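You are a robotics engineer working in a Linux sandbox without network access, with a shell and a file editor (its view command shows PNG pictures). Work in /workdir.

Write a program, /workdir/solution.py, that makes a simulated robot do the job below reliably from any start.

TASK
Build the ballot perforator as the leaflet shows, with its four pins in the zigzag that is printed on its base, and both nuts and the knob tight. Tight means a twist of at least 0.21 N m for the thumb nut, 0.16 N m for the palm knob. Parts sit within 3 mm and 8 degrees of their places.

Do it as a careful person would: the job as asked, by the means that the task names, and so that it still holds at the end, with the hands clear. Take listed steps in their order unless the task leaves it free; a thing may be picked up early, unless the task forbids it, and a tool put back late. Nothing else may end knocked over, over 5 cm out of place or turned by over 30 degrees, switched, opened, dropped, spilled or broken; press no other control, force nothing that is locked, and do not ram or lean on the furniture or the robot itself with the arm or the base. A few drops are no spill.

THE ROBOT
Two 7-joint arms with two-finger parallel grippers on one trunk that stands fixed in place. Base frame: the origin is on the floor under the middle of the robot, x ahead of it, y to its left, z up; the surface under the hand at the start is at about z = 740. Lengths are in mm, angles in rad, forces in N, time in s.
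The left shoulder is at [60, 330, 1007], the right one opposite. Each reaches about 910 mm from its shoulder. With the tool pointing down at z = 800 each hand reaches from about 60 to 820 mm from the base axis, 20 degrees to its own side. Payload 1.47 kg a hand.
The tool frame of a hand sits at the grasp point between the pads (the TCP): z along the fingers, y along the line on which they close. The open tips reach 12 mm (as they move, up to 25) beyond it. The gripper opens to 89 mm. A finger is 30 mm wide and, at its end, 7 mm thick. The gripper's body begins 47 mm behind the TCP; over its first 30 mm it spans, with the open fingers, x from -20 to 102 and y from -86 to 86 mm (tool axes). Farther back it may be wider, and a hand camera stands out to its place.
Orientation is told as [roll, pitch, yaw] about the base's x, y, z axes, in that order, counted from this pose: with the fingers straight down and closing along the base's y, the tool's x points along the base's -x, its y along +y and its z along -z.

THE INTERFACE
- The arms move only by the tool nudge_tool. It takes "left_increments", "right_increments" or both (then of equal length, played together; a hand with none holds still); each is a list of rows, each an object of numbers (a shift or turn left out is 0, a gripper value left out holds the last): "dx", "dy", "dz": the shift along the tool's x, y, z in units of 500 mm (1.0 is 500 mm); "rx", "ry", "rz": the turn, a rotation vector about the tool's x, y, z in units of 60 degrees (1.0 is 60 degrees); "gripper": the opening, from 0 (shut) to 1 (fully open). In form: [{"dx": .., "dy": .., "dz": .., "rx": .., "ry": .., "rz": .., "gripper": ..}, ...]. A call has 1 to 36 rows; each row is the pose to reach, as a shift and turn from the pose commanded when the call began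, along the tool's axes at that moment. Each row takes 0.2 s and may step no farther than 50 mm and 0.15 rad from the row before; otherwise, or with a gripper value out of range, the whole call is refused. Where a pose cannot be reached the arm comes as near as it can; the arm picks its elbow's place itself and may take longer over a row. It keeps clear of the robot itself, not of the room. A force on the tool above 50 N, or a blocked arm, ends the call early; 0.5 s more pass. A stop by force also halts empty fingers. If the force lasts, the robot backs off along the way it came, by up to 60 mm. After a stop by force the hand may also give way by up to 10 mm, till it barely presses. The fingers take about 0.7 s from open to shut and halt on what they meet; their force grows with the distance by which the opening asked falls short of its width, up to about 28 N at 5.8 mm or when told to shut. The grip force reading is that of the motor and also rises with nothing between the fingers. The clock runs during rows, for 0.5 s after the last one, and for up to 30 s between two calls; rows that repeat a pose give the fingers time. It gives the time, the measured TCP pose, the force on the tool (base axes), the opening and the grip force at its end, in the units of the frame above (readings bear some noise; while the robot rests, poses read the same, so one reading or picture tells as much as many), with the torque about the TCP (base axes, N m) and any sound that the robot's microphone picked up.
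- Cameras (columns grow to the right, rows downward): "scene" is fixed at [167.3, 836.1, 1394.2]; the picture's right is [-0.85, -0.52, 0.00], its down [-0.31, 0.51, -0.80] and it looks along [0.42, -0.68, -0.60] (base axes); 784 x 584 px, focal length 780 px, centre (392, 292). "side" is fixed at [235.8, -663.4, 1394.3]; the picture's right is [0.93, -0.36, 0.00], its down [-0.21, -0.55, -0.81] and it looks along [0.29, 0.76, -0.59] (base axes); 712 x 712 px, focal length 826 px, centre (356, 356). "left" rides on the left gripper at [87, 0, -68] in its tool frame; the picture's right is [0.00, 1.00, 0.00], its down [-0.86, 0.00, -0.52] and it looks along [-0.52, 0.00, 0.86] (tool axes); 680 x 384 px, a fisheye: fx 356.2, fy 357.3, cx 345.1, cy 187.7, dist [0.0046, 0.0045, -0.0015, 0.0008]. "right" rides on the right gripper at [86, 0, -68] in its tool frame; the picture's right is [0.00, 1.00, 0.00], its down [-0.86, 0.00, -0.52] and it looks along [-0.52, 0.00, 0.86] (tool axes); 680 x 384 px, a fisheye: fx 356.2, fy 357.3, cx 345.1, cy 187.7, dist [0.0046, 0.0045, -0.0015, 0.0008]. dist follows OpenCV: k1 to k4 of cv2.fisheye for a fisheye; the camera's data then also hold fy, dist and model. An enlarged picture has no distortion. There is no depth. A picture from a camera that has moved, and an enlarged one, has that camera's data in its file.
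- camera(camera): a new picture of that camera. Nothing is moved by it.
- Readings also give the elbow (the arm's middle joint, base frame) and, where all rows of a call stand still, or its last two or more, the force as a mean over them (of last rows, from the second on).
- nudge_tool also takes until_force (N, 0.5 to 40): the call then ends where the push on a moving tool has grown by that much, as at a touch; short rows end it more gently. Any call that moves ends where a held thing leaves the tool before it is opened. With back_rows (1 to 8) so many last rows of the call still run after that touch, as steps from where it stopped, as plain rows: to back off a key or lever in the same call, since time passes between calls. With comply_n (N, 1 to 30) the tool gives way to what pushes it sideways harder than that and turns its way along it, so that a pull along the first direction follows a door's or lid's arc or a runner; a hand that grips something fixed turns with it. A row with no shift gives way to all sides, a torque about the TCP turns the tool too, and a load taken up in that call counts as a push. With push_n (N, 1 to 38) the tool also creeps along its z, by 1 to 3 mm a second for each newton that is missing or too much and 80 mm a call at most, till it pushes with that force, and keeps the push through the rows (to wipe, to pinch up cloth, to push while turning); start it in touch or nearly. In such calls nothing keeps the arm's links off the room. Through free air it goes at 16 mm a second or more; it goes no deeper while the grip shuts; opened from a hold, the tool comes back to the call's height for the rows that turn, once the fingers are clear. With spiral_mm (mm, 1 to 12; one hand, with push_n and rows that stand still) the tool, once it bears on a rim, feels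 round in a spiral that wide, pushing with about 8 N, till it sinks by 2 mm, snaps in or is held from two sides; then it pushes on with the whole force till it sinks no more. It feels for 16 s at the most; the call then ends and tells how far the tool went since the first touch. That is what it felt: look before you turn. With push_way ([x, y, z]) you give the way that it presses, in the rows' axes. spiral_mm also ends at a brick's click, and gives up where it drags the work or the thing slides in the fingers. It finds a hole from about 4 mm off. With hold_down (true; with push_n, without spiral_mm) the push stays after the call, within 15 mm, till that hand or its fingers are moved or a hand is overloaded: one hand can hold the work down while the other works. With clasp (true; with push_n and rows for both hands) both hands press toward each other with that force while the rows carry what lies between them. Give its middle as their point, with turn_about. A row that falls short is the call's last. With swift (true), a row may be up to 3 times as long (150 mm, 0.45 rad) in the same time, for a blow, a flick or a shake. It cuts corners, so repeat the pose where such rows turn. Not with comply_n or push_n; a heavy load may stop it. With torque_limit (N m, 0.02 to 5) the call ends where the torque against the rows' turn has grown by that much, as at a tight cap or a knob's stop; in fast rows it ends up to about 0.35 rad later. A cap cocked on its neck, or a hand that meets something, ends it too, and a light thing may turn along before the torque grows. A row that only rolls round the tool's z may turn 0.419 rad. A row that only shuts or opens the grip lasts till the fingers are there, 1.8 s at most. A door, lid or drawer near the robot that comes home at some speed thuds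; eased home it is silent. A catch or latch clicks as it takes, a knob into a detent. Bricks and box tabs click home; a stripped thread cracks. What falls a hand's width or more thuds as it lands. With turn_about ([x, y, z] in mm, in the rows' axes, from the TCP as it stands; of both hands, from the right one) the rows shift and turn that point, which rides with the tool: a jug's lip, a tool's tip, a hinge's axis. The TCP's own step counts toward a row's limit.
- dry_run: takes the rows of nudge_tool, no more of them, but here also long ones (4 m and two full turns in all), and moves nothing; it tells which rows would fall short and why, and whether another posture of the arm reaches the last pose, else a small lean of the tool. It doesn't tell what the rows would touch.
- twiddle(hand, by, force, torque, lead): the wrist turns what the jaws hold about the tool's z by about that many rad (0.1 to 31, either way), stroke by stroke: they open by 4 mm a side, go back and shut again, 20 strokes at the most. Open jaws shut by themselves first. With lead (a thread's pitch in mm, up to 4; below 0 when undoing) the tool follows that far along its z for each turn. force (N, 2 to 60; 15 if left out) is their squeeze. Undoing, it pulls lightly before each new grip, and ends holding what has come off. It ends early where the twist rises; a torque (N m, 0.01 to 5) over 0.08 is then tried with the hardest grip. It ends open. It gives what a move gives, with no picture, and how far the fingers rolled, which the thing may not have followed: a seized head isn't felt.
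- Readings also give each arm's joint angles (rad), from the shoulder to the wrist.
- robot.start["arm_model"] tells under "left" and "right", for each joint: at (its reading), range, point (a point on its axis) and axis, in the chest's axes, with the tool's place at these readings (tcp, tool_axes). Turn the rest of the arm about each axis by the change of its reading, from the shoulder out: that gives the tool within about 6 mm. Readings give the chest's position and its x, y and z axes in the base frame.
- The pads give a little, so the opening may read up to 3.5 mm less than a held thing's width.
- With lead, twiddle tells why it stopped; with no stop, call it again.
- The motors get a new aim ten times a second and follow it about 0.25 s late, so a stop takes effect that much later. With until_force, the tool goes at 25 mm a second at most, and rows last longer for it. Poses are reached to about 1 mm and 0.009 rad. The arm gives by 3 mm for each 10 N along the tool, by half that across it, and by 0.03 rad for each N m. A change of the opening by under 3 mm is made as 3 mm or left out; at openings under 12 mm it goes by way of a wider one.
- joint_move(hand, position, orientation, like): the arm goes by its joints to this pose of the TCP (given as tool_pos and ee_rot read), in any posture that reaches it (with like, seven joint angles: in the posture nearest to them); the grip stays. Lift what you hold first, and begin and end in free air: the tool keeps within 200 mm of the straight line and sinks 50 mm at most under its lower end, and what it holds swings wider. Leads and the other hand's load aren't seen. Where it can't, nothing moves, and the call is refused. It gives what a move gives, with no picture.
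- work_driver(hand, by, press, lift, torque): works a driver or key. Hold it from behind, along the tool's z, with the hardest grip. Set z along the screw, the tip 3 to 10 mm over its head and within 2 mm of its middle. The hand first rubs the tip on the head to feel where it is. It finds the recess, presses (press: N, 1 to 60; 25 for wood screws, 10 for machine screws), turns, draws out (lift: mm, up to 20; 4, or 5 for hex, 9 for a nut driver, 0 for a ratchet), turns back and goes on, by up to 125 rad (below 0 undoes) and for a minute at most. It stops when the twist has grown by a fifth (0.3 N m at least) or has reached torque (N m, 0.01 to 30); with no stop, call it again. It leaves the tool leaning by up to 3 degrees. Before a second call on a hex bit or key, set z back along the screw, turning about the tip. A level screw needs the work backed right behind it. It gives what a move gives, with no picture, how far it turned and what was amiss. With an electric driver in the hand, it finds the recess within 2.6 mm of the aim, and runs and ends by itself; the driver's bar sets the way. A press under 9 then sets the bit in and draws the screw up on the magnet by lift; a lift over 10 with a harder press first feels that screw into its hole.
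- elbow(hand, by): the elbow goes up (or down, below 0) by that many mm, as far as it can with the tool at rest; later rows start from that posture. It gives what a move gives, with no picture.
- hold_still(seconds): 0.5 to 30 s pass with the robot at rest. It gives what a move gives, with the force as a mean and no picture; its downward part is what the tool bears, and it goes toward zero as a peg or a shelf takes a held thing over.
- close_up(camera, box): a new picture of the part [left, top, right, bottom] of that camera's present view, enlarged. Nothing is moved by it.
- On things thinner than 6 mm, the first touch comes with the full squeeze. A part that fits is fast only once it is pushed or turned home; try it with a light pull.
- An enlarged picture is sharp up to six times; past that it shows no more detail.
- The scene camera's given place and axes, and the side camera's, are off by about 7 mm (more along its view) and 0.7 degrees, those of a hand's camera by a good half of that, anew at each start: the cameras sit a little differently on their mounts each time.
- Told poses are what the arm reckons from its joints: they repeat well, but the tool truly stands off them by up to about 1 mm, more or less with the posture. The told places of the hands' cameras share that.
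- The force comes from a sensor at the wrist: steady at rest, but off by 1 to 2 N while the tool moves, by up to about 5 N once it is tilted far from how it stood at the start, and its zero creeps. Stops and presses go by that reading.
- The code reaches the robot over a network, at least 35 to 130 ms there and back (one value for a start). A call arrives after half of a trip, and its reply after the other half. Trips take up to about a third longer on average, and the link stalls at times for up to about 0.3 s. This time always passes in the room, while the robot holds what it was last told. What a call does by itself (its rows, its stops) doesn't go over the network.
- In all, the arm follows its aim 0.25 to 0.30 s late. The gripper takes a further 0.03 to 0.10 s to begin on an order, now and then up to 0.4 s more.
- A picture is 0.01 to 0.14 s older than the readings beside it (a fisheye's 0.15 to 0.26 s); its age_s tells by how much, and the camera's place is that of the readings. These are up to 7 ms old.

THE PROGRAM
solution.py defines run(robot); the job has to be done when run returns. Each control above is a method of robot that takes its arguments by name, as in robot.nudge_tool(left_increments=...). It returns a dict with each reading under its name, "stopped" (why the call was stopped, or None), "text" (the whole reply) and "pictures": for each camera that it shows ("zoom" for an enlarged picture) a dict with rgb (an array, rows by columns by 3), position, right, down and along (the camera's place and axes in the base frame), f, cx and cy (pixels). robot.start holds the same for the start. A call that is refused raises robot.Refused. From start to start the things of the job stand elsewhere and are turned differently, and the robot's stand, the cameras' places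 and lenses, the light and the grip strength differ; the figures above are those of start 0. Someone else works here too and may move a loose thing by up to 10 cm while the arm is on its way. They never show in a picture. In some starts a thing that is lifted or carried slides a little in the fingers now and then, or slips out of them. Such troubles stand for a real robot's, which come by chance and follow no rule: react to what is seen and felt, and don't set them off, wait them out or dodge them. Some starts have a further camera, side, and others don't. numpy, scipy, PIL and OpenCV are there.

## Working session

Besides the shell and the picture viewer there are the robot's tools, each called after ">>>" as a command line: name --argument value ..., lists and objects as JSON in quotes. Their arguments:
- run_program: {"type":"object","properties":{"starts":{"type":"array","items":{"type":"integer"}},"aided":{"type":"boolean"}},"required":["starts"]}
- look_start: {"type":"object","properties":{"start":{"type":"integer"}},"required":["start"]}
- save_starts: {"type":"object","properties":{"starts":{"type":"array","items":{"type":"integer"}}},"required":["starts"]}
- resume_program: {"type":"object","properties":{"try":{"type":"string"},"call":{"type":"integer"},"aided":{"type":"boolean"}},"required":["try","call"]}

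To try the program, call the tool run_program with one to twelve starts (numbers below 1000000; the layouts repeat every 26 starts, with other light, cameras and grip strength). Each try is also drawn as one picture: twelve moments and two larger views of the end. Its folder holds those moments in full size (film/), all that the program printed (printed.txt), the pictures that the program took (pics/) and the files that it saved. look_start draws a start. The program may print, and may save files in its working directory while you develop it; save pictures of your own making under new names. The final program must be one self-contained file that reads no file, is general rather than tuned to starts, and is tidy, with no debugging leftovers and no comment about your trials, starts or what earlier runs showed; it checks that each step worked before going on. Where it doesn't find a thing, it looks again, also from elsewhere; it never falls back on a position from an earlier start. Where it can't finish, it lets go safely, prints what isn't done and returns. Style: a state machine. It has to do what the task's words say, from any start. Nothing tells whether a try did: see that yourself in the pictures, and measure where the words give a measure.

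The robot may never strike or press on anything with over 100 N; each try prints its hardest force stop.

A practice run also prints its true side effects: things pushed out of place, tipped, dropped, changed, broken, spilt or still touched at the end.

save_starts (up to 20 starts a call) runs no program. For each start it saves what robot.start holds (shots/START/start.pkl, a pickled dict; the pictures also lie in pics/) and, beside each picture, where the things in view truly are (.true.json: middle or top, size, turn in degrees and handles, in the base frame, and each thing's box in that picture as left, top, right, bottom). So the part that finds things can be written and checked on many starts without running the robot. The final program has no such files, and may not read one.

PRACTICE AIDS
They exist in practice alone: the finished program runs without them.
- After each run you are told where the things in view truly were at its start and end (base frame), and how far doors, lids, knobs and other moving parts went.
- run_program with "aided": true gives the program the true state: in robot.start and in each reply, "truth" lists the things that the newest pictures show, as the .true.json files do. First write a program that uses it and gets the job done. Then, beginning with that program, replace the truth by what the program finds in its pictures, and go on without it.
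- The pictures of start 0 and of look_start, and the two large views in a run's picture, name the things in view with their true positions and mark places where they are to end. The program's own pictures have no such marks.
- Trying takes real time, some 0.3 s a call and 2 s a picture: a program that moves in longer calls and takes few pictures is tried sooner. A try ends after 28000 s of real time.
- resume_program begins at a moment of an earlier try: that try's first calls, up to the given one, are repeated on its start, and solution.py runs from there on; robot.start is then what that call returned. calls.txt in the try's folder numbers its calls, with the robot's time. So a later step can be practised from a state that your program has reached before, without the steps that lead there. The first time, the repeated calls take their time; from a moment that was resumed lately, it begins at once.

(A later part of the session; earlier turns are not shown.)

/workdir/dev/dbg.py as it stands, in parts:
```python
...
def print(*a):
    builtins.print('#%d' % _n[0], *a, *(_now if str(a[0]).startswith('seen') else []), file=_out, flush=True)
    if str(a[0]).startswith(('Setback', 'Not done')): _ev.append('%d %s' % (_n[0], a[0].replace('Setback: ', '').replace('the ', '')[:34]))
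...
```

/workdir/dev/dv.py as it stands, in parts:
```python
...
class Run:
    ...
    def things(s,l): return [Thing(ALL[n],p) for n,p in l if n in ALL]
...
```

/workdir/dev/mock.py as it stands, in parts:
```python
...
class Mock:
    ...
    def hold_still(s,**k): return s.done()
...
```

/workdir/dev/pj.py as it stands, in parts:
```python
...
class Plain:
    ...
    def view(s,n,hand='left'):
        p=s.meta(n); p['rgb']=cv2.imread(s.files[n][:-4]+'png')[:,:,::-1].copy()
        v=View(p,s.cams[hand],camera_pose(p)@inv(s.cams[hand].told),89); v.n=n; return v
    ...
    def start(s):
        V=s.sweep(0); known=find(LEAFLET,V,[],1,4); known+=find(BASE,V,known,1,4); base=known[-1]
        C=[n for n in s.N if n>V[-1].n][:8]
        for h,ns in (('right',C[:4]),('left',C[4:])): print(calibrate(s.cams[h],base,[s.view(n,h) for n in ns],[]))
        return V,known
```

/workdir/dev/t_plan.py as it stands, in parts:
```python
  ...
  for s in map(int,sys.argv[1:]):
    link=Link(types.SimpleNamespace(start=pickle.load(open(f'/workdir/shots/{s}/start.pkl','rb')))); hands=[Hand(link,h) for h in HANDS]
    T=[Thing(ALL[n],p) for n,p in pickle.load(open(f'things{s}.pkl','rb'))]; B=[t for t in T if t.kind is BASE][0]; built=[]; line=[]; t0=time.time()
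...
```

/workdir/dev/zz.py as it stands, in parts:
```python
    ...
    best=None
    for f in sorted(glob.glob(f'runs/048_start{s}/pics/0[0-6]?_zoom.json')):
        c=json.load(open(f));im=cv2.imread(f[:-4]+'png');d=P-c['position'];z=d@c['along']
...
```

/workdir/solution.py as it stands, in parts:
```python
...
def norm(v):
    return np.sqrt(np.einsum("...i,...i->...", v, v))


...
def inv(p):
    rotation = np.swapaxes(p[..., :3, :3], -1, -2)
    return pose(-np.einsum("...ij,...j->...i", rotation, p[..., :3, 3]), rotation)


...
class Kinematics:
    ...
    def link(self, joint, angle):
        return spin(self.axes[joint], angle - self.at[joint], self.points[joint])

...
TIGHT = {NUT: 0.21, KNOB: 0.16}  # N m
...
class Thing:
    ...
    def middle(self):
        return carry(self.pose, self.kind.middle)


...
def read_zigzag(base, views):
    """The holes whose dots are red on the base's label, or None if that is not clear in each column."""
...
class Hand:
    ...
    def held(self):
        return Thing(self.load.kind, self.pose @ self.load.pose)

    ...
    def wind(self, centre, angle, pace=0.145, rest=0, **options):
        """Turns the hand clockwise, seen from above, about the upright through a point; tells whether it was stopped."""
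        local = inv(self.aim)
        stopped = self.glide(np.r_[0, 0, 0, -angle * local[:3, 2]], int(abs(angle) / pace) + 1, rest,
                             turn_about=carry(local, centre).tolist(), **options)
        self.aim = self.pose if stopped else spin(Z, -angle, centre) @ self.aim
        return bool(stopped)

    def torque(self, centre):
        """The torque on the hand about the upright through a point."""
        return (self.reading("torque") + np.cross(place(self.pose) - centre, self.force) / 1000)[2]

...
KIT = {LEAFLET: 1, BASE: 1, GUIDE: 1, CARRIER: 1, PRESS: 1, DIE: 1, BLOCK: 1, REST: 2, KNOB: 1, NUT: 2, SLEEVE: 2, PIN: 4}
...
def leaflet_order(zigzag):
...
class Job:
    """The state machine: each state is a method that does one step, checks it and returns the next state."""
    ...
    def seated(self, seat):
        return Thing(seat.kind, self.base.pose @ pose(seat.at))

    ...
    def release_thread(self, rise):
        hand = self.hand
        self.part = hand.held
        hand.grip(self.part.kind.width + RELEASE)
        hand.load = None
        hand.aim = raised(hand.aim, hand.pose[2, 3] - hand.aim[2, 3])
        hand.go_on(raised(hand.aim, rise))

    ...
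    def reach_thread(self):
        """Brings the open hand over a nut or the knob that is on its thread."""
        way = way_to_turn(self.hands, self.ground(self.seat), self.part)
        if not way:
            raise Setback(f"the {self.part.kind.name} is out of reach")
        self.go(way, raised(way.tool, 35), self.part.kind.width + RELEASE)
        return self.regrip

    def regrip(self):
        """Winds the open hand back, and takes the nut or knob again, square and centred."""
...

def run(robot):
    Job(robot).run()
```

```bash
cd /workdir && cmp solution.py final_047.py && for d in runs/047* runs/048*; do cmp solution.py $d/solution.py && echo "$(basename $d) slips $(grep -c slipped $d/printed.txt) missed $(grep -c missed $d/printed.txt) | $(tail -1 $d/printed.txt)"; done; grep -n "open(\|truth\|pickle\|imwrite\|imread\|np.save\|np.load" solution.py; sed -n 1985,2062p solution.py
```

```text
047_start30009 slips 1 missed 0 | The perforator is built, with both nuts and the knob tight.
047_start30010 slips 4 missed 0 | The perforator is built, with both nuts and the knob tight.
047_start30011 slips 1 missed 0 | The perforator is built, with both nuts and the knob tight.
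047_start30012 slips 2 missed 0 | The perforator is built, with both nuts and the knob tight.
047_start30013 slips 0 missed 0 | The perforator is built, with both nuts and the knob tight.
047_start30014 slips 1 missed 0 | The perforator is built, with both nuts and the knob tight.
047_start30015 slips 0 missed 0 | The perforator is built, with both nuts and the knob tight.
047_start30019 slips 0 missed 0 | The perforator is built, with both nuts and the knob tight.
048_start30020 slips 0 missed 0 | The perforator is built, with both nuts and the knob tight.
048_start30021 slips 3 missed 1 | The perforator is built, with both nuts and the knob tight.
048_start30022 slips 0 missed 1 | The perforator is built, with both nuts and the knob tight.
048_start30023 slips 0 missed 0 | The perforator is built, with both nuts and the knob tight.
048_start30024 slips 0 missed 0 | The perforator is built, with both nuts and the knob tight.
048_start30025 slips 3 missed 0 | The perforator is built, with both nuts and the knob tight.
048_start30026 slips 1 missed 0 | The perforator is built, with both nuts and the knob tight.
048_start30027 slips 5 missed 0 | The perforator is built, with both nuts and the knob tight.
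    def judge_seat(self):
        """Decides how to go on with a part that is on its post or in its hole."""
        if self.seat.kind in TIGHT:
            return self.reach_thread
        if self.is_home(self.part):
            return self.done
        self.things.append(self.part)
        self.pressed = not self.pressed
        return self.press_home if self.pressed else self.take_off

    def press_home(self):
        """Presses lightly on a part that has stuck above its seat, and wiggles it; a plate at its higher end."""
        part = self.part
        along = np.sign(part.pose[2, 0]) * np.array([38, 30, 22]) if part.kind in PLATES else [0]
        way = way_to_press(self.hands, self.ground(), carry(part.pose, grid(along, [0], [part.kind.solids[0].hull[:, 2].max()])))
        if not way:
            raise Setback(f"the {part.kind.name} has stuck out of reach")
        above = raised(way.tool, 60)
        self.go(way, above, 0)
        if self.hand.slide(raised(way.tool, -4 - self.height(part)), 2, until_force=4):
            self.hand.rub(3.0, 3.0)
        self.hand.move(above)
        self.hand.grip(60)
        self.attempts += 1
        return self.check_seat

    def take_off(self):
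        """Goes for a stuck part that pressing has not freed, to fit it afresh."""
        self.take, _ = self.plan(self.part, self.hands)
        return self.approach if self.take else self.press_home

    # ------------------------------------------------------------------ states: screwing

    def reach_thread(self):
        """Brings the open hand over a nut or the knob that is on its thread."""
        way = way_to_turn(self.hands, self.ground(self.seat), self.part)
        if not way:
            raise Setback(f"the {self.part.kind.name} is out of reach")
        self.go(way, raised(way.tool, 35), self.part.kind.width + RELEASE)
        return self.regrip

    def regrip(self):
        """Winds the open hand back, and takes the nut or knob again, square and centred."""
        hand, part, kind = self.hand, self.part, self.part.kind
        views = [hand.look(part, 12)]
        tool = upright_grip(part, heading(-hand.aim[:3, 0]))
        hand.wind(part.middle, -free_turn(hand, self.ground(self.seat), tool, part.middle, -1))
        views.append(hand.look(part, 12))
        part.pose, quality = fit(Thing(kind, pose(place(part.pose))), views, self.around(self.seat), 6, (1.5, 1.5, 3, 1, 1, 0))
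        if quality < SURE or hand.slide(upright_grip(part, heading(-hand.aim[:3, 0])), 3, until_force=6):
            hand.move(raised(hand.aim, 40))
            raise Setback(f"the {kind.name} is not where it was")
        if self.first_nut():
            self.sight_level(part, views)
        self.idle = hand.torque(part.middle)
        if not hand.seize(part):
            hand.move(raised(hand.aim, 40))
            raise Setback(f"the grip has missed the {kind.name}")
        hand.load.pose = inv(hand.aim) @ part.pose
        return self.screw

    def screw(self):
        """One stroke. One nut alone would tip the press plate, so the first is only run down till it nearly touches."""
        hand, seat, kind = self.hand, self.seat, self.seat.kind
        part = Thing(kind, hand.aim @ hand.load.pose)
        angle = free_turn(hand, self.ground(seat), hand.aim, part.middle, 1)
        to_seat = max(self.height(part) - 0.5, 0.02) * 2 * np.pi / THREAD_PITCH
        snug = to_seat < angle and self.first_nut()
        stopped = hand.wind(part.middle, to_seat if snug else angle, push_n=3, torque_limit=0.8 * TIGHT[kind])
        hand.check_load()
        self.attempts += 0.1 + angle / 40
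        if stopped and not snug:
            return self.tighten
        self.release_thread(40 * snug)
        return self.done if snug else self.regrip

    def tighten(self):
        """Turns on in small steps till the twist stays far over the mark, or is over it and the fingers can give no more."""
```

```bash
cd /workdir; cat dev/x4.py; echo ----; cat dev/pj.py; echo ----; awk '/^class Job/{f=1} f{print; n++} n>62{exit}' solution.py; awk '/    def wind/{f=1} f{print; n++} n>32{exit}' solution.py; awk '/    def torque/{f=1} f{print; n++} n>8{exit}' solution.py; awk '/    def release_thread/{f=1} f{print; n++} n>10{exit}' solution.py;  awk '/    def first_nut/{f=1} f{print; n++} n>5{exit}' solution.py
```

```text
_n_ex = [0]
def _yaw(self, tag):
    self.hand.look(self.part, 12)
    t = min((t for n, t in _truth if n == _n[0] and t['name'] == 'thumb nut'), key=lambda t: norm(np.subtract(t['centre'], self.part.middle)))
    print('YAW', tag, t)
_EX = [(0.145, 0.22), (0.145, 0.25), (0.145, 0.27), (0.145, None), (0.145, None), (0.4, None), (0.4, None), (0.4, 0.29)]
def _screw(self):
    hand, part = self.hand, self.hand.held
    if not _n_ex[0]: _yaw(self, 'start')
    pace, limit = _EX[_n_ex[0]]; _n_ex[0] += 1
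    angle = min(free_turn(hand, self.ground(self.seat), hand.aim, part.middle, 1), 3.14)
    o = dict(torque_limit=limit) if limit else {}
    if pace > 0.15:
        stopped = hand.glide(np.r_[0, 0, 0, 0, 0, angle], int(angle / pace) + 1, 0, **o); hand.aim = hand.pose
    else: stopped = hand.wind(part.middle, angle, pace, **o)
    self.release_thread(0)
    _yaw(self, 'pace %s limit %s stopped %s' % (pace, limit, bool(stopped)))
    if _n_ex[0] < len(_EX): return self.regrip
    hand.go_on(raised(hand.aim, 40))
Job.screw = _screw
_rg = Job.regrip; _sw = []
def _rg2(self):
    if _sw: return _rg(self)
    _sw.append(1)
    self.seat = next(s for s in self.filled if s.kind is NUT and s is not self.seat); self.part = self.seated(self.seat)
    return self.reach_thread
Job.regrip = _rg2
----
"""Views from a plain run's pics/ (no calibration)"""
from lib import *
import lib, json, glob, os, re, sys
np.set_printoptions(precision=2,suppress=True,linewidth=200)
class Plain:
    def __init__(s,name):
        s.dir='/workdir/runs/'+name
        s.files={int(os.path.basename(f)[:-10]):f for f in glob.glob(s.dir+'/pics/*_zoom.json')}
        s.N=sorted(s.files)
        a=np.c_[[0,1,0],[-0.857,0,-0.515],[-0.515,0,0.857]]
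        m=pose((87,0,-68),Rotation.from_matrix(a).as_matrix())
        s.cams={h:Camera(m,m) for h in HANDS}
    def meta(s,n): return json.load(open(s.files[n]))
    def view(s,n,hand='left'):
        p=s.meta(n); p['rgb']=cv2.imread(s.files[n][:-4]+'png')[:,:,::-1].copy()
        v=View(p,s.cams[hand],camera_pose(p)@inv(s.cams[hand].told),89); v.n=n; return v
    def sweeps(s):
        W=[n for n in s.N if abs(s.meta(n)['position'][2]-1090)<4 and s.meta(n)['f']<520 and s.meta(n)['along'][2]<-0.99]
        return [W[k:k+15] for k in range(0,len(W),15)]
    def sweep(s,k):
        V=[s.view(n,'left' if i<9 else 'right') for i,n in enumerate(s.sweeps()[k])]
        if s.cams['left'].table_hue is None:
            V0=V if k==0 else [s.view(n,'left' if i<9 else 'right') for i,n in enumerate(s.sweeps()[0])]
            for c in s.cams.values(): c.table_hue=table_hue([v for v in V0 if v.camera is c])
        return V
    def start(s):
        V=s.sweep(0); known=find(LEAFLET,V,[],1,4); known+=find(BASE,V,known,1,4); base=known[-1]
        C=[n for n in s.N if n>V[-1].n][:8]
        for h,ns in (('right',C[:4]),('left',C[4:])): print(calibrate(s.cams[h],base,[s.view(n,h) for n in ns],[]))
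        return V,known
----
class Job:
    """The state machine: each state is a method that does one step, checks it and returns the next state."""

    def __init__(self, robot):
        self.link = Link(robot)
        self.hands = [Hand(self.link, side) for side in HANDS]
        self.hand = self.hands[0]
        self.things, self.base = [], None  # what stands on the table, apart from the parts that are fitted
        self.views = []  # the newest pictures of the whole table
        self.blanks = []  # the places at which the part in turn was sought in vain
        self.open_seats, self.filled = [], []
        self.slack = []  # the filled seats whose nuts have yet to be tightened
        self.part = self.seat = None  # the part in hand, and its seat from when it is over that
        self.take = self.leave = None  # the ways to take it and to leave it
        self.target, self.drop = None, 0.0  # its pose at its goal, and from how far above that it is let go
        self.idle = 0.0  # the torque reading with no twist
        self.pressed = False  # whether it has been pressed on since it was last gripped
        self.attempts = self.detours = self.gripped_at = 0

    def run(self):
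        state = self.survey
        while state and self.attempts <= PATIENCE:
            try:
                state = state()
            except Setback as setback:
                print(f"Setback: {setback}.")
                self.attempts += 1
                state = self.recover
        self.finish()

    # ------------------------------------------------------------------ helpers

    def seated(self, seat):
        return Thing(seat.kind, self.base.pose @ pose(seat.at))

    def around(self, *left_out):
        return [thing for thing in self.things if thing not in left_out] + [
            self.seated(seat) for seat in self.filled if seat not in left_out]

    def ground(self, *left_out):
        return Ground(self.around(*left_out))

    def missing(self, kind):
        return KIT[kind] - sum(thing.kind is kind for thing in self.around())

    def first_nut(self):
        """Whether the seat in hand is that of a nut, and the other nut is not yet on."""
        return self.seat.kind is NUT and sum(seat.kind is NUT for seat in self.open_seats) == 2

    def entered(self, part, seat):
        """Whether a part is on its post or in its hole."""
        offset, depth = part.middle - self.seated(seat).middle, 8 if part.kind in PLATES else 1.5
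        return part.kind is seat.kind and norm(offset[:2]) < 6 and offset[2] < seat.lead_in - depth

    def use(self, hand):
        """Makes a hand the working one, with the other out of its way."""
        for other in self.hands:
            if other is not hand:
                other.park(self.ground())
        self.hand = hand

    def go(self, reach, tool=None, opening=None):
        self.use(reach.hand)
    def wind(self, centre, angle, pace=0.145, rest=0, **options):
        """Turns the hand clockwise, seen from above, about the upright through a point; tells whether it was stopped."""
        local = inv(self.aim)
        stopped = self.glide(np.r_[0, 0, 0, -angle * local[:3, 2]], int(abs(angle) / pace) + 1, rest,
                             turn_about=carry(local, centre).tolist(), **options)
        self.aim = self.pose if stopped else spin(Z, -angle, centre) @ self.aim
        return bool(stopped)

    def torque(self, centre):
        """The torque on the hand about the upright through a point."""
        return (self.reading("torque") + np.cross(place(self.pose) - centre, self.force) / 1000)[2]

    def outline(self, tools):
        """Points on the hand and on what it carries, at each of some tool poses."""
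        load = [carry(self.load.pose, self.load.kind.skin)] if self.load else []
        return carry(tools, np.concatenate([*gripper_points(round(self.opening)), *load]))

    def clear(self, ground, tools, margin):
        return ground.gap(self.outline(tools), margin) > margin

    def above(self, tools, level):
        return self.outline(tools)[..., 2].min(-1) > level

    def aloft(self, ground, tool, joints):
        """The nearest pose over a tool pose from which the arm may swing freely, and its posture."""
        inward = unit((self.arm.shoulder - place(tool)) * (1, 1, 0))
        shifts = grid((0, 40, 80, 130, 200), np.arange(0, 241, 20))
        tools = pose(shifts @ np.array([inward, Z])) @ tool
        postures, costs = self.arm.postures(tools, joints, 0.5)
        costs = costs + norm(shifts * (1.5, 1)) / 40 + 50 * ~self.clear(ground, tools, 25)
        costs = costs + 20 * ~self.above(tools, self.SKY)
        for k in np.argsort(costs)[:np.isfinite(costs).sum()]:
            if self.clear(ground, between(tool, tools[k]), 3).all() and ground.arm_room(self.arm, postures[[k]]) > 0:
    def torque(self, centre):
        """The torque on the hand about the upright through a point."""
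        return (self.reading("torque") + np.cross(place(self.pose) - centre, self.force) / 1000)[2]

    def outline(self, tools):
        """Points on the hand and on what it carries, at each of some tool poses."""
        load = [carry(self.load.pose, self.load.kind.skin)] if self.load else []
        return carry(tools, np.concatenate([*gripper_points(round(self.opening)), *load]))

    def release_thread(self, rise):
        hand = self.hand
        self.part = hand.held
        hand.grip(self.part.kind.width + RELEASE)
        hand.load = None
        hand.aim = raised(hand.aim, hand.pose[2, 3] - hand.aim[2, 3])
        hand.go_on(raised(hand.aim, rise))

    def withdraw(self):
        """Takes the hand out from among things. A part that is already on its post or in its hole is left there."""
        hand = self.hand
    def first_nut(self):
        """Whether the seat in hand is that of a nut, and the other nut is not yet on."""
        return self.seat.kind is NUT and sum(seat.kind is NUT for seat in self.open_seats) == 2

    def entered(self, part, seat):
        """Whether a part is on its post or in its hole."""
```

>>> save_starts --starts '[30021,30026,30027]'

```text
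shots/30021: start.pkl, pics/000_scene.true.json, pics/000_right.true.json, pics/000_left.true.json, pics/000_side.true.json
shots/30026: start.pkl, pics/000_scene.true.json, pics/000_right.true.json, pics/000_left.true.json, pics/000_side.true.json
shots/30027: start.pkl, pics/000_scene.true.json, pics/000_right.true.json, pics/000_left.true.json, pics/000_side.true.json
```

```bash
cd /workdir && sed -n 1755,1785p solution.py; awk '/^class Link/{f=1} f{print; n++} n>26{exit}' solution.py; cat runs/048_start30026/pics/000_scene.json; ls shots/30008 shots/30008/pics; head -c 500 shots/30008/pics/*scene*.true.json
```

```text
    def survey(self):
        self.sweep()
        for hand in self.hands:
            hand.camera.table_hue = table_hue([view for view in self.views if view.camera is hand.camera])
        leaflet = find_leaflet(self.views)
        if not leaflet:
            raise Setback("the leaflet is not to be seen")
        self.things = [leaflet, *find(BASE, self.views, [leaflet], 1, discord=4)]
        if self.missing(BASE):
            raise Setback("the base is not to be seen")
        self.base = self.things[-1]
        return self.study_base

    def study_base(self):
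        close = []
        for hand in self.hands[::-1]:
            sides = np.array([(1.2, 0.3, 270), (2.6, -0.1, 250), (3.7, 0.55, 290), (5.1, 0.1, 260)]) + (0.5 * self.attempts, 0, 0)
            close += self.walk_round([hand], self.base, sides, 15)
            misses = calibrate(hand.camera, self.base, close[-4:], [])
            if np.sum(misses < 1) < 3:
                raise Setback("the pictures of the base do not agree")
        zigzag = read_zigzag(self.base, close)
        if zigzag is None:
            raise Setback("the zigzag cannot be read")
        self.open_seats = leaflet_order(zigzag)
        for kind in KIT:
            self.things += find(kind, self.views, self.things, self.missing(kind))
        return self.hunt

    def search(self):
        """Looks over the whole table again, and forgets what is no longer in its place."""
class Link:
    """Calls the robot and keeps its newest readings."""

    def __init__(self, robot):
        self.robot, self.readings = robot, robot.start

    def call(self, name, **arguments):
        try:
            reply = getattr(self.robot, name)(**arguments)
        except self.robot.Refused as refusal:
            raise Refusal(f"{name} was refused: {refusal}") from None
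        if "left_tool_pos" in reply:
            self.readings = reply
        return reply


def camera_pose(picture):
    axes = Rotation.from_matrix(np.c_[picture["right"], picture["down"], picture["along"]])
    return pose(picture["position"], axes.as_matrix())


def between(start, end):
    """Poses close together on the straight way from one pose to another, without the first."""
    step = inv(start) @ end
    count = max(10, int(norm(place(step)) / 10 + norm(rotvec(step)) / 0.08))
    return np.array([start @ twist(np.r_[place(step), rotvec(step)] * (k + 1) / count) for k in range(count)])

{"position": [832.8, -298.5, 1700.0], "right": [0.8194, 0.5732, 0.0], "down": [0.4944, -0.7067, -0.5061], "along": [-0.2901, 0.4147, -0.8625], "f": 623.1, "cx": 392.0, "cy": 292.0, "age_s": 0.031}shots/30008:
pics
start.pkl

shots/30008/pics:
000_left.json
000_left.png
000_left.true.json
000_right.json
000_right.png
000_right.true.json
000_scene.json
000_scene.png
000_scene.true.json
000_side.json
000_side.png
000_side.true.json
{"time_s": 0.0, "things": [{"name": "perforator base", "centre": [436.0, 173.0, 792.0], "size": [190.0, 100.0, 105.0], "yaw": 178.0, "tilt": 0, "foot_top_z": [740.0, 845.0], "box": [441, 244, 580, 345]}, {"name": "die plate", "centre": [593.0, 524.0, 754.0], "size": [150.0, 52.0, 8.0], "yaw": -120.0, "tilt": 5, "foot_top_z": [743.0, 765.0], "box": [259, 419, 379, 513]}, {"name": "guide plate", "centre": [811.0, 547.0, 745.0], "size": [150.0, 52.0, 10.0], "yaw": 150.0, "tilt": 0, "foot_top_z": [7
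```

```bash
cd /workdir/dev && cat > mkproof.py <<'E'
from pj import *
import pickle,base64
ALL={}
for s,t in ((30021,2432),(30026,1672),(30027,2324)):
    p=Plain(f'048_start{s}'); V,things=p.start(); base=things[-1]
    C=[n for n in p.N if n>V[-1].n][:8]
    zz=read_zigzag(base,[p.view(n,'right' if i<4 else 'left') for i,n in enumerate(C)])
    print([(x.kind.name,x.middle.round()) for x in things],zz)
    st=pickle.load(open(f'/workdir/shots/{s}/start.pkl','rb')); st.pop('truth',0); [q.pop('rgb') for q in st['pictures'].values()]
    ALL[t]=dict(start=st,cams={h:(c.told,c.mount,c.table_hue) for h,c in p.cams.items()},things=[(x.kind.name,x.pose) for x in things],zz=zz)
open('proof.py','w').write('\nimport pickle, base64\n_ALL = pickle.loads(base64.b64decode(%r))\n'%base64.b64encode(pickle.dumps(ALL))+'''
def run(robot):
    now = robot.hold_still(seconds=0.5); S = _ALL[min(_ALL, key=lambda t: abs(t - now['time']))]
    job = Job(type('R', (), dict(start=S['start']))); job.link.robot = robot; job.link.readings = now
    for h in job.hands:
        h.aim = h.pose
        told, mount, hue = S['cams'][h.side]; h.camera.mount = h.camera.told @ inv(told) @ mount; h.camera.table_hue = hue
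    job.things = [Thing(next(k for k in KIT if k.name == n), p) for n, p in S['things']]
    job.base = job.things[1]; job.filled = leaflet_order(S['zz'])
    def truth():
        T = robot.camera(camera=job.hand.side)['truth']; T = T['things'] if isinstance(T, dict) else T
        t = min((t for t in T if t['name'] == job.seat.kind.name), key=lambda t: norm(np.subtract(t['centre'], job.part.middle)))
        return t['centre'], t['yaw']
    for seat in [s for s in job.filled if s.kind in TIGHT]:
        job.seat, job.part = seat, job.seated(seat)
        job.reach_thread(); before = truth(); job.regrip()
        hand, centre, tw = job.hand, job.hand.held.middle, []
        for _ in range(60):
            hand.wind(centre, 0.015, 0.021); tw.append(round(float(hand.torque(centre) - job.idle), 2))
            if np.sum(np.array(tw) >= TIGHT[seat.kind] + 0.01) >= 3: break
        job.release_thread(35)
        print(seat.kind.name, 'before', before, 'after', truth(), 'twists', tw)
''')
E
python3 mkproof.py && cd .. && cat final_047.py dev/proof.py > solution.py && tail -1 runs/048_start3002[167]/calls.txt 2>/dev/null || for s in 1 6 7; do tail -n1 /workdir/runs/048_start3002$s/calls.txt; done
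```

```text
[0.58 0.21 0.32 0.22]
[0.88 0.44 0.86 0.55]
[('leaflet', array([902., 223., 873.])), ('base', array([596., 141., 793.]))] [[-33.  14.]
 [-11. -14.]
 [ 11.  14.]
 [ 33. -14.]]
[0.17 0.17 0.19 0.44]
[0.48 0.36 0.27 0.21]
[('leaflet', array([896., 125., 873.])), ('base', array([583., 135., 793.]))] [[-33.  14.]
 [-11. -14.]
 [ 11.  14.]
 [ 33. -14.]]
[0.25 0.27 0.23 0.17]
[0.18 0.23 0.19 0.19]
[('leaflet', array([881., 113., 873.])), ('base', array([630., 194., 792.]))] [[-33.  14.]
 [-11. -14.]
 [ 11.  14.]
 [ 33. -14.]]
1347 2432.3 s joint_move
944 1672.0 s joint_move
1282 2323.6 s joint_move
```

>>> resume_program --try "048_start30026" --call 944 --aided true

```text
start 30026: the program ran to its end; ended at 1771 s after 74 calls; force stops 0; side effects: none; picture: runs/050_start30026/film.png
truly, at the start (base frame, mm): perforator base middle [584.0, 134.0, 792.0], turned -84.0 degrees; die plate middle [508.0, 419.0, 756.0], turned -91.0 degrees; guide plate middle [710.0, 474.0, 745.0], turned -101.0 degrees; pin plate middle [443.0, -199.0, 744.0], turned -159.0 degrees; press plate middle [611.0, -60.0, 760.0], turned 166.0 degrees; marking pin middle [696.0, 339.0, 745.0], turned -156.0 degrees; marking pin middle [682.0, 129.0, 745.0], turned -44.0 degrees; marking pin middle [517.0, 267.0, 745.0], turned 114.0 degrees; marking pin middle [409.0, 27.0, 745.0], turned -62.0 degrees; buffer sleeve middle [412.0, 285.0, 750.0], turned -35.0 degrees; buffer sleeve middle [579.0, 272.0, 750.0], turned 123.0 degrees; thumb nut middle [784.0, -35.0, 747.0], turned 21.0 degrees; thumb nut middle [589.0, -249.0, 747.0], turned -118.0 degrees; palm knob middle [752.0, -153.0, 756.0], turned -65.0 degrees; plate rest middle [553.0,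 419.0, 746.0], turned -91.0 degrees; plate rest middle [612.0, -99.0, 746.0], turned -79.0 degrees
truly, at the end (base frame, mm): perforator base middle [584.0, 134.0, 792.0], turned -84.0 degrees; die plate middle [584.0, 134.0, 764.0], turned -84.0 degrees; guide plate middle [584.0, 135.0, 773.0], turned -84.0 degrees; pin plate middle [584.0, 135.0, 802.0], turned -84.0 degrees; press plate middle [584.0, 134.0, 828.0], turned -85.0 degrees; marking pin middle [574.0, 101.0, 795.0], turned 144.0 degrees; marking pin middle [599.0, 126.0, 795.0], turned 163.0 degrees; marking pin middle [569.0, 144.0, 795.0], turned -112.0 degrees; buffer sleeve middle [578.0, 196.0, 788.0], turned -31.0 degrees; buffer sleeve middle [590.0, 73.0, 788.0], turned 99.0 degrees; thumb nut middle [577.0, 196.0, 834.0], turned -111.0 degrees; thumb nut middle [590.0, 73.0, 836.0], turned -45.0 degrees; palm knob middle [583.0, 134.0, 844.0], turned 50.0 degrees; pin block middle [730.0, 140.0, 755.0], turned -90.0 degrees; plate rest middle [613.0, -95.0, 746.0], turned -79.0 degrees; plate rest middle [553.0, 419.0, 746.0], turned -91.0 degrees
thumb nut before ([577.0, 196.0, 834.0], -111.0) after ([577.0, 196.0, 834.0], -111.0) twists [0.03, -0.0, -0.0, 0.04, 0.11, 0.13, 0.22, 0.27, 0.34]
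thumb nut before ([590.0, 73.0, 836.0], -37.0) after ([590.0, 73.0, 836.0], -45.0) twists [0.1, 0.04, 0.01, 0.01, 0.03, 0.11, 0.14, 0.16, 0.17, 0.16, 0.17, 0.21, 0.21, 0.19, 0.2, 0.19, 0.25, 0.2, 0.22, 0.24]
palm knob before ([583.0, 134.0, 844.0], 50.0) after ([583.0, 134.0, 844.0], 50.0) twists [0.49, 0.63, 0.6]
```

```bash
cd /workdir && cp final_047.py solution.py
awk '/    def choose/{f=1} f{print; n++} n>32{exit}' solution.py; awk '/    def seize/{f=1} f{print; n++} n>16{exit}' solution.py; awk '/    def glide/{f=1} f{print; n++} n>12{exit}' solution.py;  awk '/^def free_turn/{f=1} f{print; n++} n>14{exit}' solution.py; awk '/^def upright_grip/{f=1} f{print; n++} n>6{exit}' solution.py; grep -n "^NUT\|^KNOB" -A2 solution.py
python3 - <<'E'
L=[l.split() for l in open('/workdir/runs/048_start30026/calls.txt')]
L=[(int(l[0]),float(l[1]),l[3]) for l in L if l[0].isdigit()]
out=[]
for (n0,t0,_),(n,t,k) in zip(L,L[1:]):
    if n>=640 and n<860: out.append((f'[{n}]' if n%20==0 else '')+({'close_up':'c','joint_move':'J'}.get(k) or f'{t-t0:.1f}'))
print(' '.join(out))
E
```

```text
    def choose(self):
        if not self.open_seats:
            return None
        kind, self.seat = self.open_seats[0].kind, None
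        if self.slack and kind is not NUT:
            self.seat, self.part = self.slack[0], self.seated(self.slack[0])
            return self.reach_thread
        for part, seat in itertools.product(self.things, self.open_seats):
            if part.kind is kind and self.entered(part, seat):  # it has fallen there
                self.part, self.seat = part, seat
                self.things.remove(part)
                return self.judge_seat
        plans = [(part, *self.plan(part, self.hands)) for part in self.things if part.kind is kind]
        if not plans:
            raise Setback(f"no {kind.name} is to be seen")
        self.part, self.take, _ = min(plans, key=lambda plan: plan[2])
        return self.approach if self.take else self.shove

    def shove(self):
        """Pushes a part that no grip reaches to a better place."""
        self.attempts += 1
        self.things.remove(self.part)
        self.examine(self.part)
        if self.part not in self.things or self.plan(self.part, self.hands)[0]:
            return self.choose
        plan = way_to_shove(self.hands, self.ground(self.part), self.part)
        if not plan:
            self.things.remove(self.part)
            self.blanks.append(self.part.middle)
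            raise Setback(f"the {self.part.kind.name} is out of reach")
        way, stroke = plan
        self.go(way, backed(way.tool, STANDOFF), 0)
        if not self.hand.slide(way.tool, 3, until_force=4):
    def seize(self, part):
        """Shuts the fingers on a part, and opens them again if they do not find its width; tells whether they did."""
        opening, self.span = self.opening, part.kind.width
        self.grip(0)
        if self.holding:
            self.load = Thing(part.kind, inv(self.pose) @ part.pose)
        else:
            self.grip(opening)
        return bool(self.load)

    def play(self, rows, **options):
        return self.link.call("nudge_tool", **{f"{self.side}_increments": rows}, **options)["stopped"]

    def follow(self, steps, **options):
        """Plays shifts and turns from the present pose, one in each row."""
        rows = steps / np.repeat([500, rad(60)], 3)
        return self.play([dict(zip(("dx", "dy", "dz", "rx", "ry", "rz"), row)) for row in rows.tolist()], **options)
    def glide(self, whole, count, rest, **options):
        """Plays a shift and turn in so many even rows, and some more at rest."""
        return self.follow(np.minimum(np.arange(1, count + rest + 1) / count, 1)[:, None] * whole, **options)

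    def rub(self, radius, force):
        """Presses down, and meanwhile moves to and fro over the spot in all directions."""
        angles = np.linspace(0, 2 * np.pi, 37)[1:]
        shifts, axes = radius * np.sin(2 * angles)[:, None] * (turn(Z, angles) @ X), self.aim[:3, :3]
        self.follow(np.c_[shifts @ axes, 0 * shifts], push_n=force, push_way=(-Z @ axes).tolist())
        self.aim = self.pose

    def grip(self, opening):
        if opening == 0 or abs(opening - self.opening) > 2:
def free_turn(hand, ground, tool, centre, sense):
    """How far the hand can turn from a pose about the upright through a point, clockwise for a sense of 1."""
    step = np.pi / 6  # from one flat of a nut to the next
    room = 2.6 - sense * hand.arm.clockwise * hand.joints[6]
    angles = step * np.arange(1, int(np.clip(room / step, 0, 9)) + 1)
    return step * np.cumprod(np.isfinite(ground.crowding(spin(Z, -sense * angles, centre) @ tool, hand.opening))).sum()


def viewpoint(hands, ground, thing, distance, bearing=None, lean=0.2):
    """A pose from which a camera sees a thing well, if possible with the tool at a bearing and lean."""
    bearings, leans, distances = grid(rad(np.arange(0, 360, 20)), rad(np.arange(-20, 61, 10)),
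                                      distance + np.array([0, 50, 110])).T
    costs = 2 * np.abs(leans - lean) + (distances - distance) / 60
    if bearing is not None:
        costs += 2 * np.abs(wrap(bearings - bearing))
def upright_grip(part, bearing):
    """The tool poses that hold a nut or the knob from straight above."""
    kind = part.kind
    tips = carry(part.pose, (kind.waist - kind.depths[0] + 1.5) * Z)
    return backed(pose(tips, turn(Z, bearing) @ DOWN), tip_reach(kind.width))


361:NUT = Kind("thumb nut", "yellow", [Lathe([(8, 0), (8, 4.6), (14.7, 4.6), (14.7, 12.8), (13.7, 14)])],
362-           [Marks(14, [(0, 0, 4.2)]), Marks(0, [(0, 0, 4.2)], facing=-1)], width=29.5, waist=8.7, depths=(6.5, 4.5, 3.5))
363:KNOB = Kind("palm knob", "black", [Lathe([(9, 0), (9, 14), (18.85, 17.3), (18.85, 26.7), (14, 29.8), (3, 32)], smooth=True)],
364-            width=38, waist=22, depths=(12, 9, 6))
365-REST = Kind("plate rest", "wood",
[640]2.1 J 1.1 2.8 2.1 1.0 1.1 2.9 J J 1.2 J 1.2 c 1.9 2.2 1.4 0.9 1.3 c [660]2.1 J 0.8 c 0.9 c 2.6 2.0 2.2 7.3 1.8 c 6.4 c 0.9 1.0 6.4 1.4 c 6.4 [680]c 1.0 0.9 6.4 1.0 c 6.4 c 0.9 1.1 6.4 1.4 c 6.3 c 0.9 0.9 6.4 1.0 c [700]6.4 c 0.9 1.0 6.3 1.4 c 6.4 c 0.9 1.0 6.4 1.3 c 6.4 c 1.0 0.9 6.4 1.0 [720]c 6.4 c 1.1 0.9 6.4 1.4 c 6.4 c 0.9 1.0 3.3 3.6 1.2 1.2 1.1 2.0 1.9 1.2 [740]1.1 1.2 1.2 1.1 1.2 1.2 1.1 1.2 1.2 1.1 1.2 1.1 1.2 1.2 1.1 1.2 1.1 1.2 1.2 1.1 [760]1.3 1.1 1.2 1.2 1.1 1.2 1.2 1.1 1.2 1.2 1.1 1.8 0.9 1.5 c 7.4 c 3.1 1.0 0.9 [780]4.2 1.1 1.2 1.2 1.1 1.2 1.1 1.2 1.2 1.1 1.2 1.2 1.1 1.2 1.2 1.1 1.2 1.2 1.1 1.2 [800]1.2 1.1 1.2 1.1 1.2 1.2 1.1 1.2 1.2 1.1 2.0 1.1 1.2 1.2 1.1 1.2 1.1 1.2 1.8 0.9 [820]0.9 J 0.8 c 7.2 c 3.2 0.9 0.9 5.4 1.2 1.1 1.2 1.2 1.1 1.2 1.2 1.9 1.2 1.2 [840]1.1 1.2 1.1 1.2 1.2 1.1 1.2 1.1 1.2 1.2 1.2 1.1 1.2 0.9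 1.2 2.1 J 1.7 J J
```

```bash
cd /workdir && grep -n "# DBG" src/*.py | grep -i "twist\|tight" | cut -c1-250; for d in runs/044*; do echo == $d; grep -i "twist" $d/log.txt | cut -c1-330; done | head -60
```

```text
src/70_job.py:573:        print('twist %.2f' % (hand.torque(part.middle) - self.idle), 'angle %.1f' % angle, 'height %.1f' % self.height(hand.held))  # DBG
src/70_job.py:591:                print('TIGHT', *['%.2f' % t for t in twists[1:] * TIGHT[kind]], 'height %.1f' % self.height(hand.held))  # DBG
src/70_job.py:597:            print('TIGHT', *['%.2f' % t for t in twists[1:] * TIGHT[kind]], 'height %.1f' % self.height(hand.held))  # DBG
src/70_job.py:599:        print('twists', *['%.2f' % t for t in twists[1:] * TIGHT[kind]])  # DBG
== runs/044_start10012
#466 twist 0.02 angle 4.7 height 4.8
#473 twist 0.02 angle 4.2 height 5.2
#480 twist 0.03 angle 4.2 height 3.2
#487 twist 0.05 angle 4.2 height 3.8
#494 twist 0.03 angle 4.2 height 1.3
#501 twist 0.02 angle 4.2 height 2.1
#508 twist 0.04 angle 4.2 height 1.1
#515 twist 0.04 angle 4.2 height 0.5
#560 twist 0.00 angle 4.7 height 4.1
#567 twist 0.03 angle 4.2 height 4.2
#574 twist 0.01 angle 4.2 height 4.0
#581 twist 0.00 angle 4.2 height 3.0
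#588 twist 0.04 angle 4.2 height 2.0
#595 twist 0.01 angle 4.2 height 0.3
#602 twist 0.02 angle 4.2 height 0.0
#609 twist 0.03 angle 4.2 height 0.1
#616 twist 0.01 angle 4.2 height -0.6
#623 twist -0.07 angle 4.2 height -1.3
#645 twists 0.23 0.22 0.21 0.17 0.17 0.15 0.09 -0.05 0.11 0.19 0.24 0.23 0.23 0.27 0.21 0.18 0.17 0.13 0.07 -0.00 0.17
#652 twist -0.07 angle 4.2 height -0.2
#701 twist -0.05 angle 4.2 height 0.1
#750 twist 0.05 angle 4.2 height -1.6
#832 twist 0.01 angle 4.7 height 5.8
#839 twist 0.03 angle 4.2 height 4.0
#846 twist 0.02 angle 4.2 height 3.4
#853 twist 0.03 angle 4.2 height 4.6
#860 twist 0.03 angle 4.2 height 2.5
#867 twist 0.01 angle 4.2 height 1.9
#874 twist -0.02 angle 4.2 height 1.5
#881 twist 0.01 angle 4.2 height 1.1
#888 twist -0.16 angle 4.2 height 1.6
== runs/044_start11011
#418 twist 0.02 angle 4.7 height 4.8
#425 twist -0.02 angle 4.2 height 5.3
#432 twist 0.04 angle 4.2 height 3.9
#439 twist 0.01 angle 4.2 height 3.5
#446 twist 0.03 angle 4.2 height 3.5
#453 twist 0.04 angle 4.7 height 2.1
#460 twist 0.03 angle 4.7 height 1.2
#467 twist 0.04 angle 4.7 height -0.7
#510 twist -0.01 angle 4.7 height 4.5
#517 twist 0.04 angle 4.2 height 4.4
#524 twist 0.02 angle 4.2 height 3.4
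#531 twist 0.04 angle 4.2 height 2.9
#538 twist 0.01 angle 4.2 height 1.6
#545 twist -0.00 angle 4.2 height 1.2
#552 twist 0.03 angle 4.2 height -0.1
#559 twist 0.02 angle 4.7 height -0.9
#566 twist -0.10 angle 4.7 height -0.8
#599 twist -0.10 angle 4.7 height 0.1
#646 twist -0.19 angle 4.7 height -0.8
#707 twist 0.03 angle 4.7 height 5.7
#714 twist 0.04 angle 4.2 height 6.4
#721 twist 0.04 angle 4.2 height 6.1
#728 twist 0.04 angle 4.2 height 3.9
#735 twist 0.04 angle 4.2 height 2.6
#742 twist 0.04 angle 4.2 height 4.3
#749 twist 0.04 angle 4.2 height 2.1
#756 twist 0.03 angle 4.2 height 1.8
```

```bash
cd /workdir && for d in runs/044*; do echo == $d; grep -E "TIGHT|twists" $d/log.txt | sed 's/ 0\./ /g; s/-0\./-/g' | cut -c1-200; done; sed -n 1,60p dev/dbg.py | cut -c1-220
```

```text
== runs/044_start10012
#645 twists 23 22 21 17 17 15 09 -05 11 19 24 23 23 27 21 18 17 13 07 -00 17
#690 TIGHT 24 29 23 21 16 18 13 08 -00 16 17 28 23 23 08 17 15 10 02 13 23 28 23 22 23 19 15 08 01 13 25 27 24 23 20 15 10 height -1
#739 TIGHT 20 20 21 22 22 20 21 22 30 20 19 18 12 16 14 13 09 -01 12 19 26 27 27 24 21 20 12 16 15 15 12 07 -01 15 22 25 24 height 3
#788 TIGHT 28 25 21 17 09 06 -04 23 24 27 23 19 11 -04 05 12 32 34 27 20 17 10 08 -03 15 36 28 24 16 10 09 07 -01 23 35 29 26 height -1.5
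#894 TIGHT 20 25 28 29 31 46 height 1.5
== runs/044_start11011
#588 TIGHT 22 24 27 20 24 26 22 21 17 13 10 03 19 30 31 26 28 22 21 17 10 height -1.1
#637 TIGHT 16 18 14 15 17 19 15 23 16 16 20 17 21 22 22 18 21 24 23 21 42 35 30 23 20 15 10 11 25 42 30 27 22 10 10 03 15 height 1
#666 TIGHT 37 31 28 23 19 13 -01 14 24 36 30 26 22 17 12 00 16 36 38 height -1.4
#769 TIGHT 20 22 28 29 28 65 height 8
== runs/044_start11013
#650 TIGHT 16 15 12 10 14 25 27 23 19 18 09 14 08 17 25 33 30 29 29 31 30 30 29 31 height -3.1
#689 TIGHT 23 25 34 32 13 24 14 22 17 21 14 11 05 13 26 32 33 28 28 25 26 22 21 15 12 02 17 30 38 height -1.5
#738 twists 13 10 -01 00 -08 -06 03 21 17 16 06 04 -06 -06 -08 09 28 16 12 15 10 -01 -07 -03 13 27 17 11 11 -02 -00 -14 19 15 23 15 11
#783 TIGHT -04 -05 -11 09 30 21 19 11 -01 -04 -08 -04 21 34 15 11 02 01 -01 -17 01 19 22 15 06 01 -03 -08 -12 06 22 26 17 12 06 -03 -04 height -3.1
#875 TIGHT 15 16 17 24 23 37 38 38 28 25 35 48 height 4
== runs/044_start11022
#713 TIGHT 21 26 27 15 13 14 13 07 06 08 18 24 24 22 19 17 19 12 05 -02 16 28 34 24 23 18 16 14 08 -00 12 21 29 25 22 19 17 height -2.1
#760 TIGHT 05 04 15 16 18 18 17 27 23 24 22 34 21 22 25 18 20 16 15 11 06 -04 14 22 12 18 16 18 12 09 04 -04 15 24 23 26 18 height 2.2
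#809 TIGHT 13 -02 06 18 37 27 24 20 14 11 07 09 18 39 26 23 17 14 10 07 11 23 31 27 18 15 13 09 -01 15 31 30 25 21 15 15 08 height -1.9
#919 TIGHT 18 20 25 30 30 43 height 8
== runs/044_start21016
#750 twists 10 11 10 11 11 12 14 13 15 17 13 19 14
#778 TIGHT 34 28 30 23 20 15 09 -02 22 32 32 27 26 22 15 11 11 09 30 37 height -1.6
#827 TIGHT 24 23 24 22 22 26 25 24 28 32 37 25 28 28 42 27 26 25 11 20 23 14 16 12 01 07 18 16 27 25 24 19 16 09 12 08 09 height 1.7
#875 TIGHT 34 25 16 06 01 03 -04 14 31 37 22 15 11 08 01 -09 01 21 26 25 13 13 07 -00 01 23 33 23 22 18 07 03 -01 10 33 34 height -5
#968 TIGHT 18 23 26 29 29 48 height -1.1
== runs/044_start22007
#616 TIGHT 13 07 11 22 27 31 31 26 25 22 22 18 14 07 10 24 31 33 33 23 20 height -1.4
#663 twists 16 14 15 15 19 16 17 20 19 18 16 05 15 23 17 19 21 19 19 16 19 25 19 28 20 21 22 24 21 21 22 24 26 24 25 25 23
#708 TIGHT 22 33 24 17 16 15 09 07 11 23 31 27 27 24 23 20 20 16 13 03 15 21 29 35 26 26 19 17 15 11 01 20 25 32 28 26 22 height 1
#738 TIGHT 39 30 25 20 14 09 01 17 37 38 31 25 20 07 09 -02 22 36 height -1.3
#832 TIGHT 20 24 27 31 31 58 height 2
== runs/044_start30008
#562 twists 15 19 21 20 18 17 17 19 14 08 06 08 16 25 29 22 17 15 12 09 08
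#607 TIGHT 24 18 21 16 14 11 07 02 11 22 21 23 18 17 15 10 07 02 11 25 23 22 19 16 15 12 -01 00 16 25 25 23 19 15 11 06 03 height -3.5
#658 twists 17 17 15 15 14 12 10 04 -01 10 17 25 22 22 22 18 18 14 15 10 05 04 08 21 22 20 15 15 14 13 10 06 02 -05 14 20 19
#703 TIGHT 18 17 16 15 14 08 04 -01 14 24 24 22 11 16 13 07 07 -00 06 18 20 17 16 18 12 08 04 -02 11 21 25 21 17 17 08 06 01 height -7
#752 TIGHT 19 18 13 09 -02 00 00 21 25 18 09 11 10 02 -03 04 24 22 17 13 11 05 02 -03 16 27 22 18 15 10 06 04 -03 18 23 15 16 height -2.6
#854 TIGHT 21 24 26 27 29 40 41 height 1.1
== runs/044_start9016
#727 twists 19 16 14 13 09 06 -02 15 20 23 21 19 17 18 12 09 05 -06 12 19 25 24 20 18 16 11 08 06 -03 18 21 23 21 19 18 14 10
#772 TIGHT 25 25 23 22 15 08 10 05 -02 16 24 25 16 20 16 10 08 04 -02 19 25 29 20 18 15 10 06 04 01 22 27 21 22 15 14 10 06 height -1.1
#823 twists 21 19 19 20 17 16 12 11 05 -03 15 19 21 21 19 17 13 13 11 06 -00 16 22 23 22 19 18 19 15 12 09 03 08 18 26 22 20
#868 TIGHT 18 17 13 09 07 -02 10 22 25 22 22 16 13 11 08 06 01 17 22 24 21 18 17 12 06 02 -03 15 26 24 23 20 17 11 09 -03 -02 height 7
#915 twists 15 12 06 03 -02 -07 -12 11 23 17 10 05 01 -04 -09 -12 11 25 15 09 05 03 -06 -09 00 18 21 12 10 05 00 -04 -11 03 24 17 12
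#960 twists 19 11 07 08 06 -07 -12 11 25 16 11 08 05 -02 -06 -12 12 21 16 11 06 05 -01 -06 -03 14 22 16 10 06 01 -04 -10 -05 20 17 12
#1005 twists 16 09 08 03 -01 -05 -15 05 22 17 11 11 05 -02 -06 -01 12 23 14 12 08 02 04 -10 -06 18 22 11 09 06 02 -03 -11 02 21 17 14
#1050 TIGHT 18 10 10 04 03 -05 -08 11 31 18 14 11 04 01 -04 -02 14 30 21 12 09 09 00 -05 02 22 22 16 14 06 08 00 -06 06 24 23 16 height -3.6
#1156 TIGHT 20 20 26 30 30 34 32 36 44 height 1.4


# ======================= development wrapper (not part of the final program)
import builtins, pickle, traceback, sys, io, base64, zlib
np.set_printoptions(precision=2, suppress=True, linewidth=200)
_out = open('log.txt', 'w'); _n = [0]; _fits = []; _views = {}; _first = []; _snaps = {}; _truth = []; _ev = []; _SNAP = []; _now = []
def print(*a):
    builtins.print('#%d' % _n[0], *a, *(_now if str(a[0]).startswith('seen') else []), file=_out, flush=True)
    if str(a[0]).startswith(('Setback', 'Not done')): _ev.append('%d %s' % (_n[0], a[0].replace('Setback: ', '').replace('the ', '')[:34]))
_call = Link.call
def _logged(self, name, **k):
    h = k.get('hand') or k.get('camera') or ('left' if 'left_increments' in k else 'right')
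    rows = k.get(h + '_increments'); o = {a: b for a, b in k.items() if a not in ('hand', 'camera', 'position', 'orientation', 'like', 'box', 'turn_about') and 'incr' not in a}
    assert _n[0] < 2600, 'too many calls'
    try: r = _call(self, name, **k)
    except Setback as e: print('   REFUSED', name, e, np.array(k.get('like', [])), 'from', self.readings.get(h + '_joint angles')); raise
    _n[0] += 1
    if name != 'close_up':
        extra = [l for l in r['text'].split('\n') if l and not l.startswith(('left', 'right', 'chest', 'time', 'hardest', 'stops so', 'truth'))]
        print('   ', h[0], name[:5], len(rows) if rows else '', o or '', 'p', *r[h + '_tool_pos'], 'F', *r[h + '_wrist_force'], *(['T', *r[h + '_torque'], 'j7', r[h + '_joint angles'][6]] if 'turn_about' in k else []), *
        if name == 'joint_move' and np.abs(np.subtract(k['like'], r[h + '_joint angles'])).max() > 0.12: print('POSTURE', np.array(k['like']), np.subtract(r[h + '_joint angles'], k['like']))
        if any('leant' in l or 'blocked' in l for l in extra): print('TOUCH joints', r[h + '_joint angles']); _ev.append('%d TOUCH' % _n[0])
    else:
        T = r.get('truth') or []; _now.clear()
        for t in (T.get('things', []) if isinstance(T, dict) else T):
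            if isinstance(t, dict) and 'centre' in t:
                if t['centre'][2] < 762 + 40 * ('base' in t['name']) and not any(u['name'] == t['name'] and norm(np.subtract(u['centre'], t['centre'])) < 4 for _, u in _truth) and _first: print('MOVED', t['name'], t['cen
                if t['centre'][2] > 820 and t['name'] in ('thumb nut', 'palm knob', 'press plate') and sys._getframe(3).f_code.co_name == 'regrip': _now.append('%s %d/%d' % (t['name'][-4:], t['centre'][2], t.get('tilt', 
                _truth.append((_n[0], {a: t.get(a) for a in ('name', 'centre', 'yaw')}))
    return r
Link.call = _logged
_look = Hand.look
def _look2(self, *a, **k):
    v = _look(self, *a, **k); v.n = _n[0]; v.close = bool(a)
    cv2.imwrite('my%04d.jpg' % v.n, v.rgb[:, :, ::-1], [cv2.IMWRITE_JPEG_QUALITY, 97, cv2.IMWRITE_JPEG_SAMPLING_FACTOR, cv2.IMWRITE_JPEG_SAMPLING_FACTOR_444])
    _views[v.n] = dict(f=v.f, cx=v.centre[0] + .5, cy=v.centre[1] + .5, tool=v.tool, hand=self.side, w=self.load.kind.width if self.load else self.opening, close=v.close, by=sys._getframe(1).f_code.co_name)
    return v
Hand.look = _look2
_fit = fit; _best = {}
def fit(thing, views, others, reach, spread, axes=np.eye(3)):
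    where, q = _fit(thing, views, others, reach, spread, axes); n = views[-1].n
    if views[0].close and sys._getframe(1).f_code.co_name not in ('calibrate', 'refit'):
        F = pose(thing.middle, axes); D = inv(F) @ where @ inv(thing.pose) @ F
        if q > _best.get(n, -1) + 0.03 and _views[n]['by'] != 'walk_round': print('  fit', thing.kind.name, 'q %.2f' % q, place(D), np.degrees(rotvec(D))); _best[n] = q
        _fits.append(dict(n=n, kind=thing.kind.name, start=thing.pose, pose=where, q=q, others=[(o.kind.name, o.pose) for o in others if o is not thing], args=(reach, spread, axes)))
    return where, q
class _P(pickle.Pickler):
    def persistent_id(self, o): return o.name if isinstance(o, Kind) else 'link' if isinstance(o, Link) else 'none' if isinstance(o, View) or (isinstance(o, np.ndarray) and o.size > 50000) else 'cls' + o.__name__ if isin
class _U(pickle.Unpickler):
    def persistent_load(self, p): return self.link if p == 'link' else None if p == 'none' else globals()[p[3:]] if p.startswith('cls') else next(k for k in KIT if k.name == p)
def _wrap(name):
    f = getattr(Job, name)
    def g(self):
        print(name)
        try: b = io.BytesIO(); _P(b).dump({k: v for k, v in self.__dict__.items() if k != 'survey'}); _snaps.setdefault(_n[0], (name, self.link.readings['time'], zlib.compress(b.getvalue())))
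        except Exception as e: print('SNAP', e)
        if name == 'choose':
            if not _first: _first.extend((t.kind.name, t.pose) for t in self.things)
            if len(self.around()) != 18: print('MISSING', [k.name for k in KIT if self.missing(k)])
        r = f(self)
```

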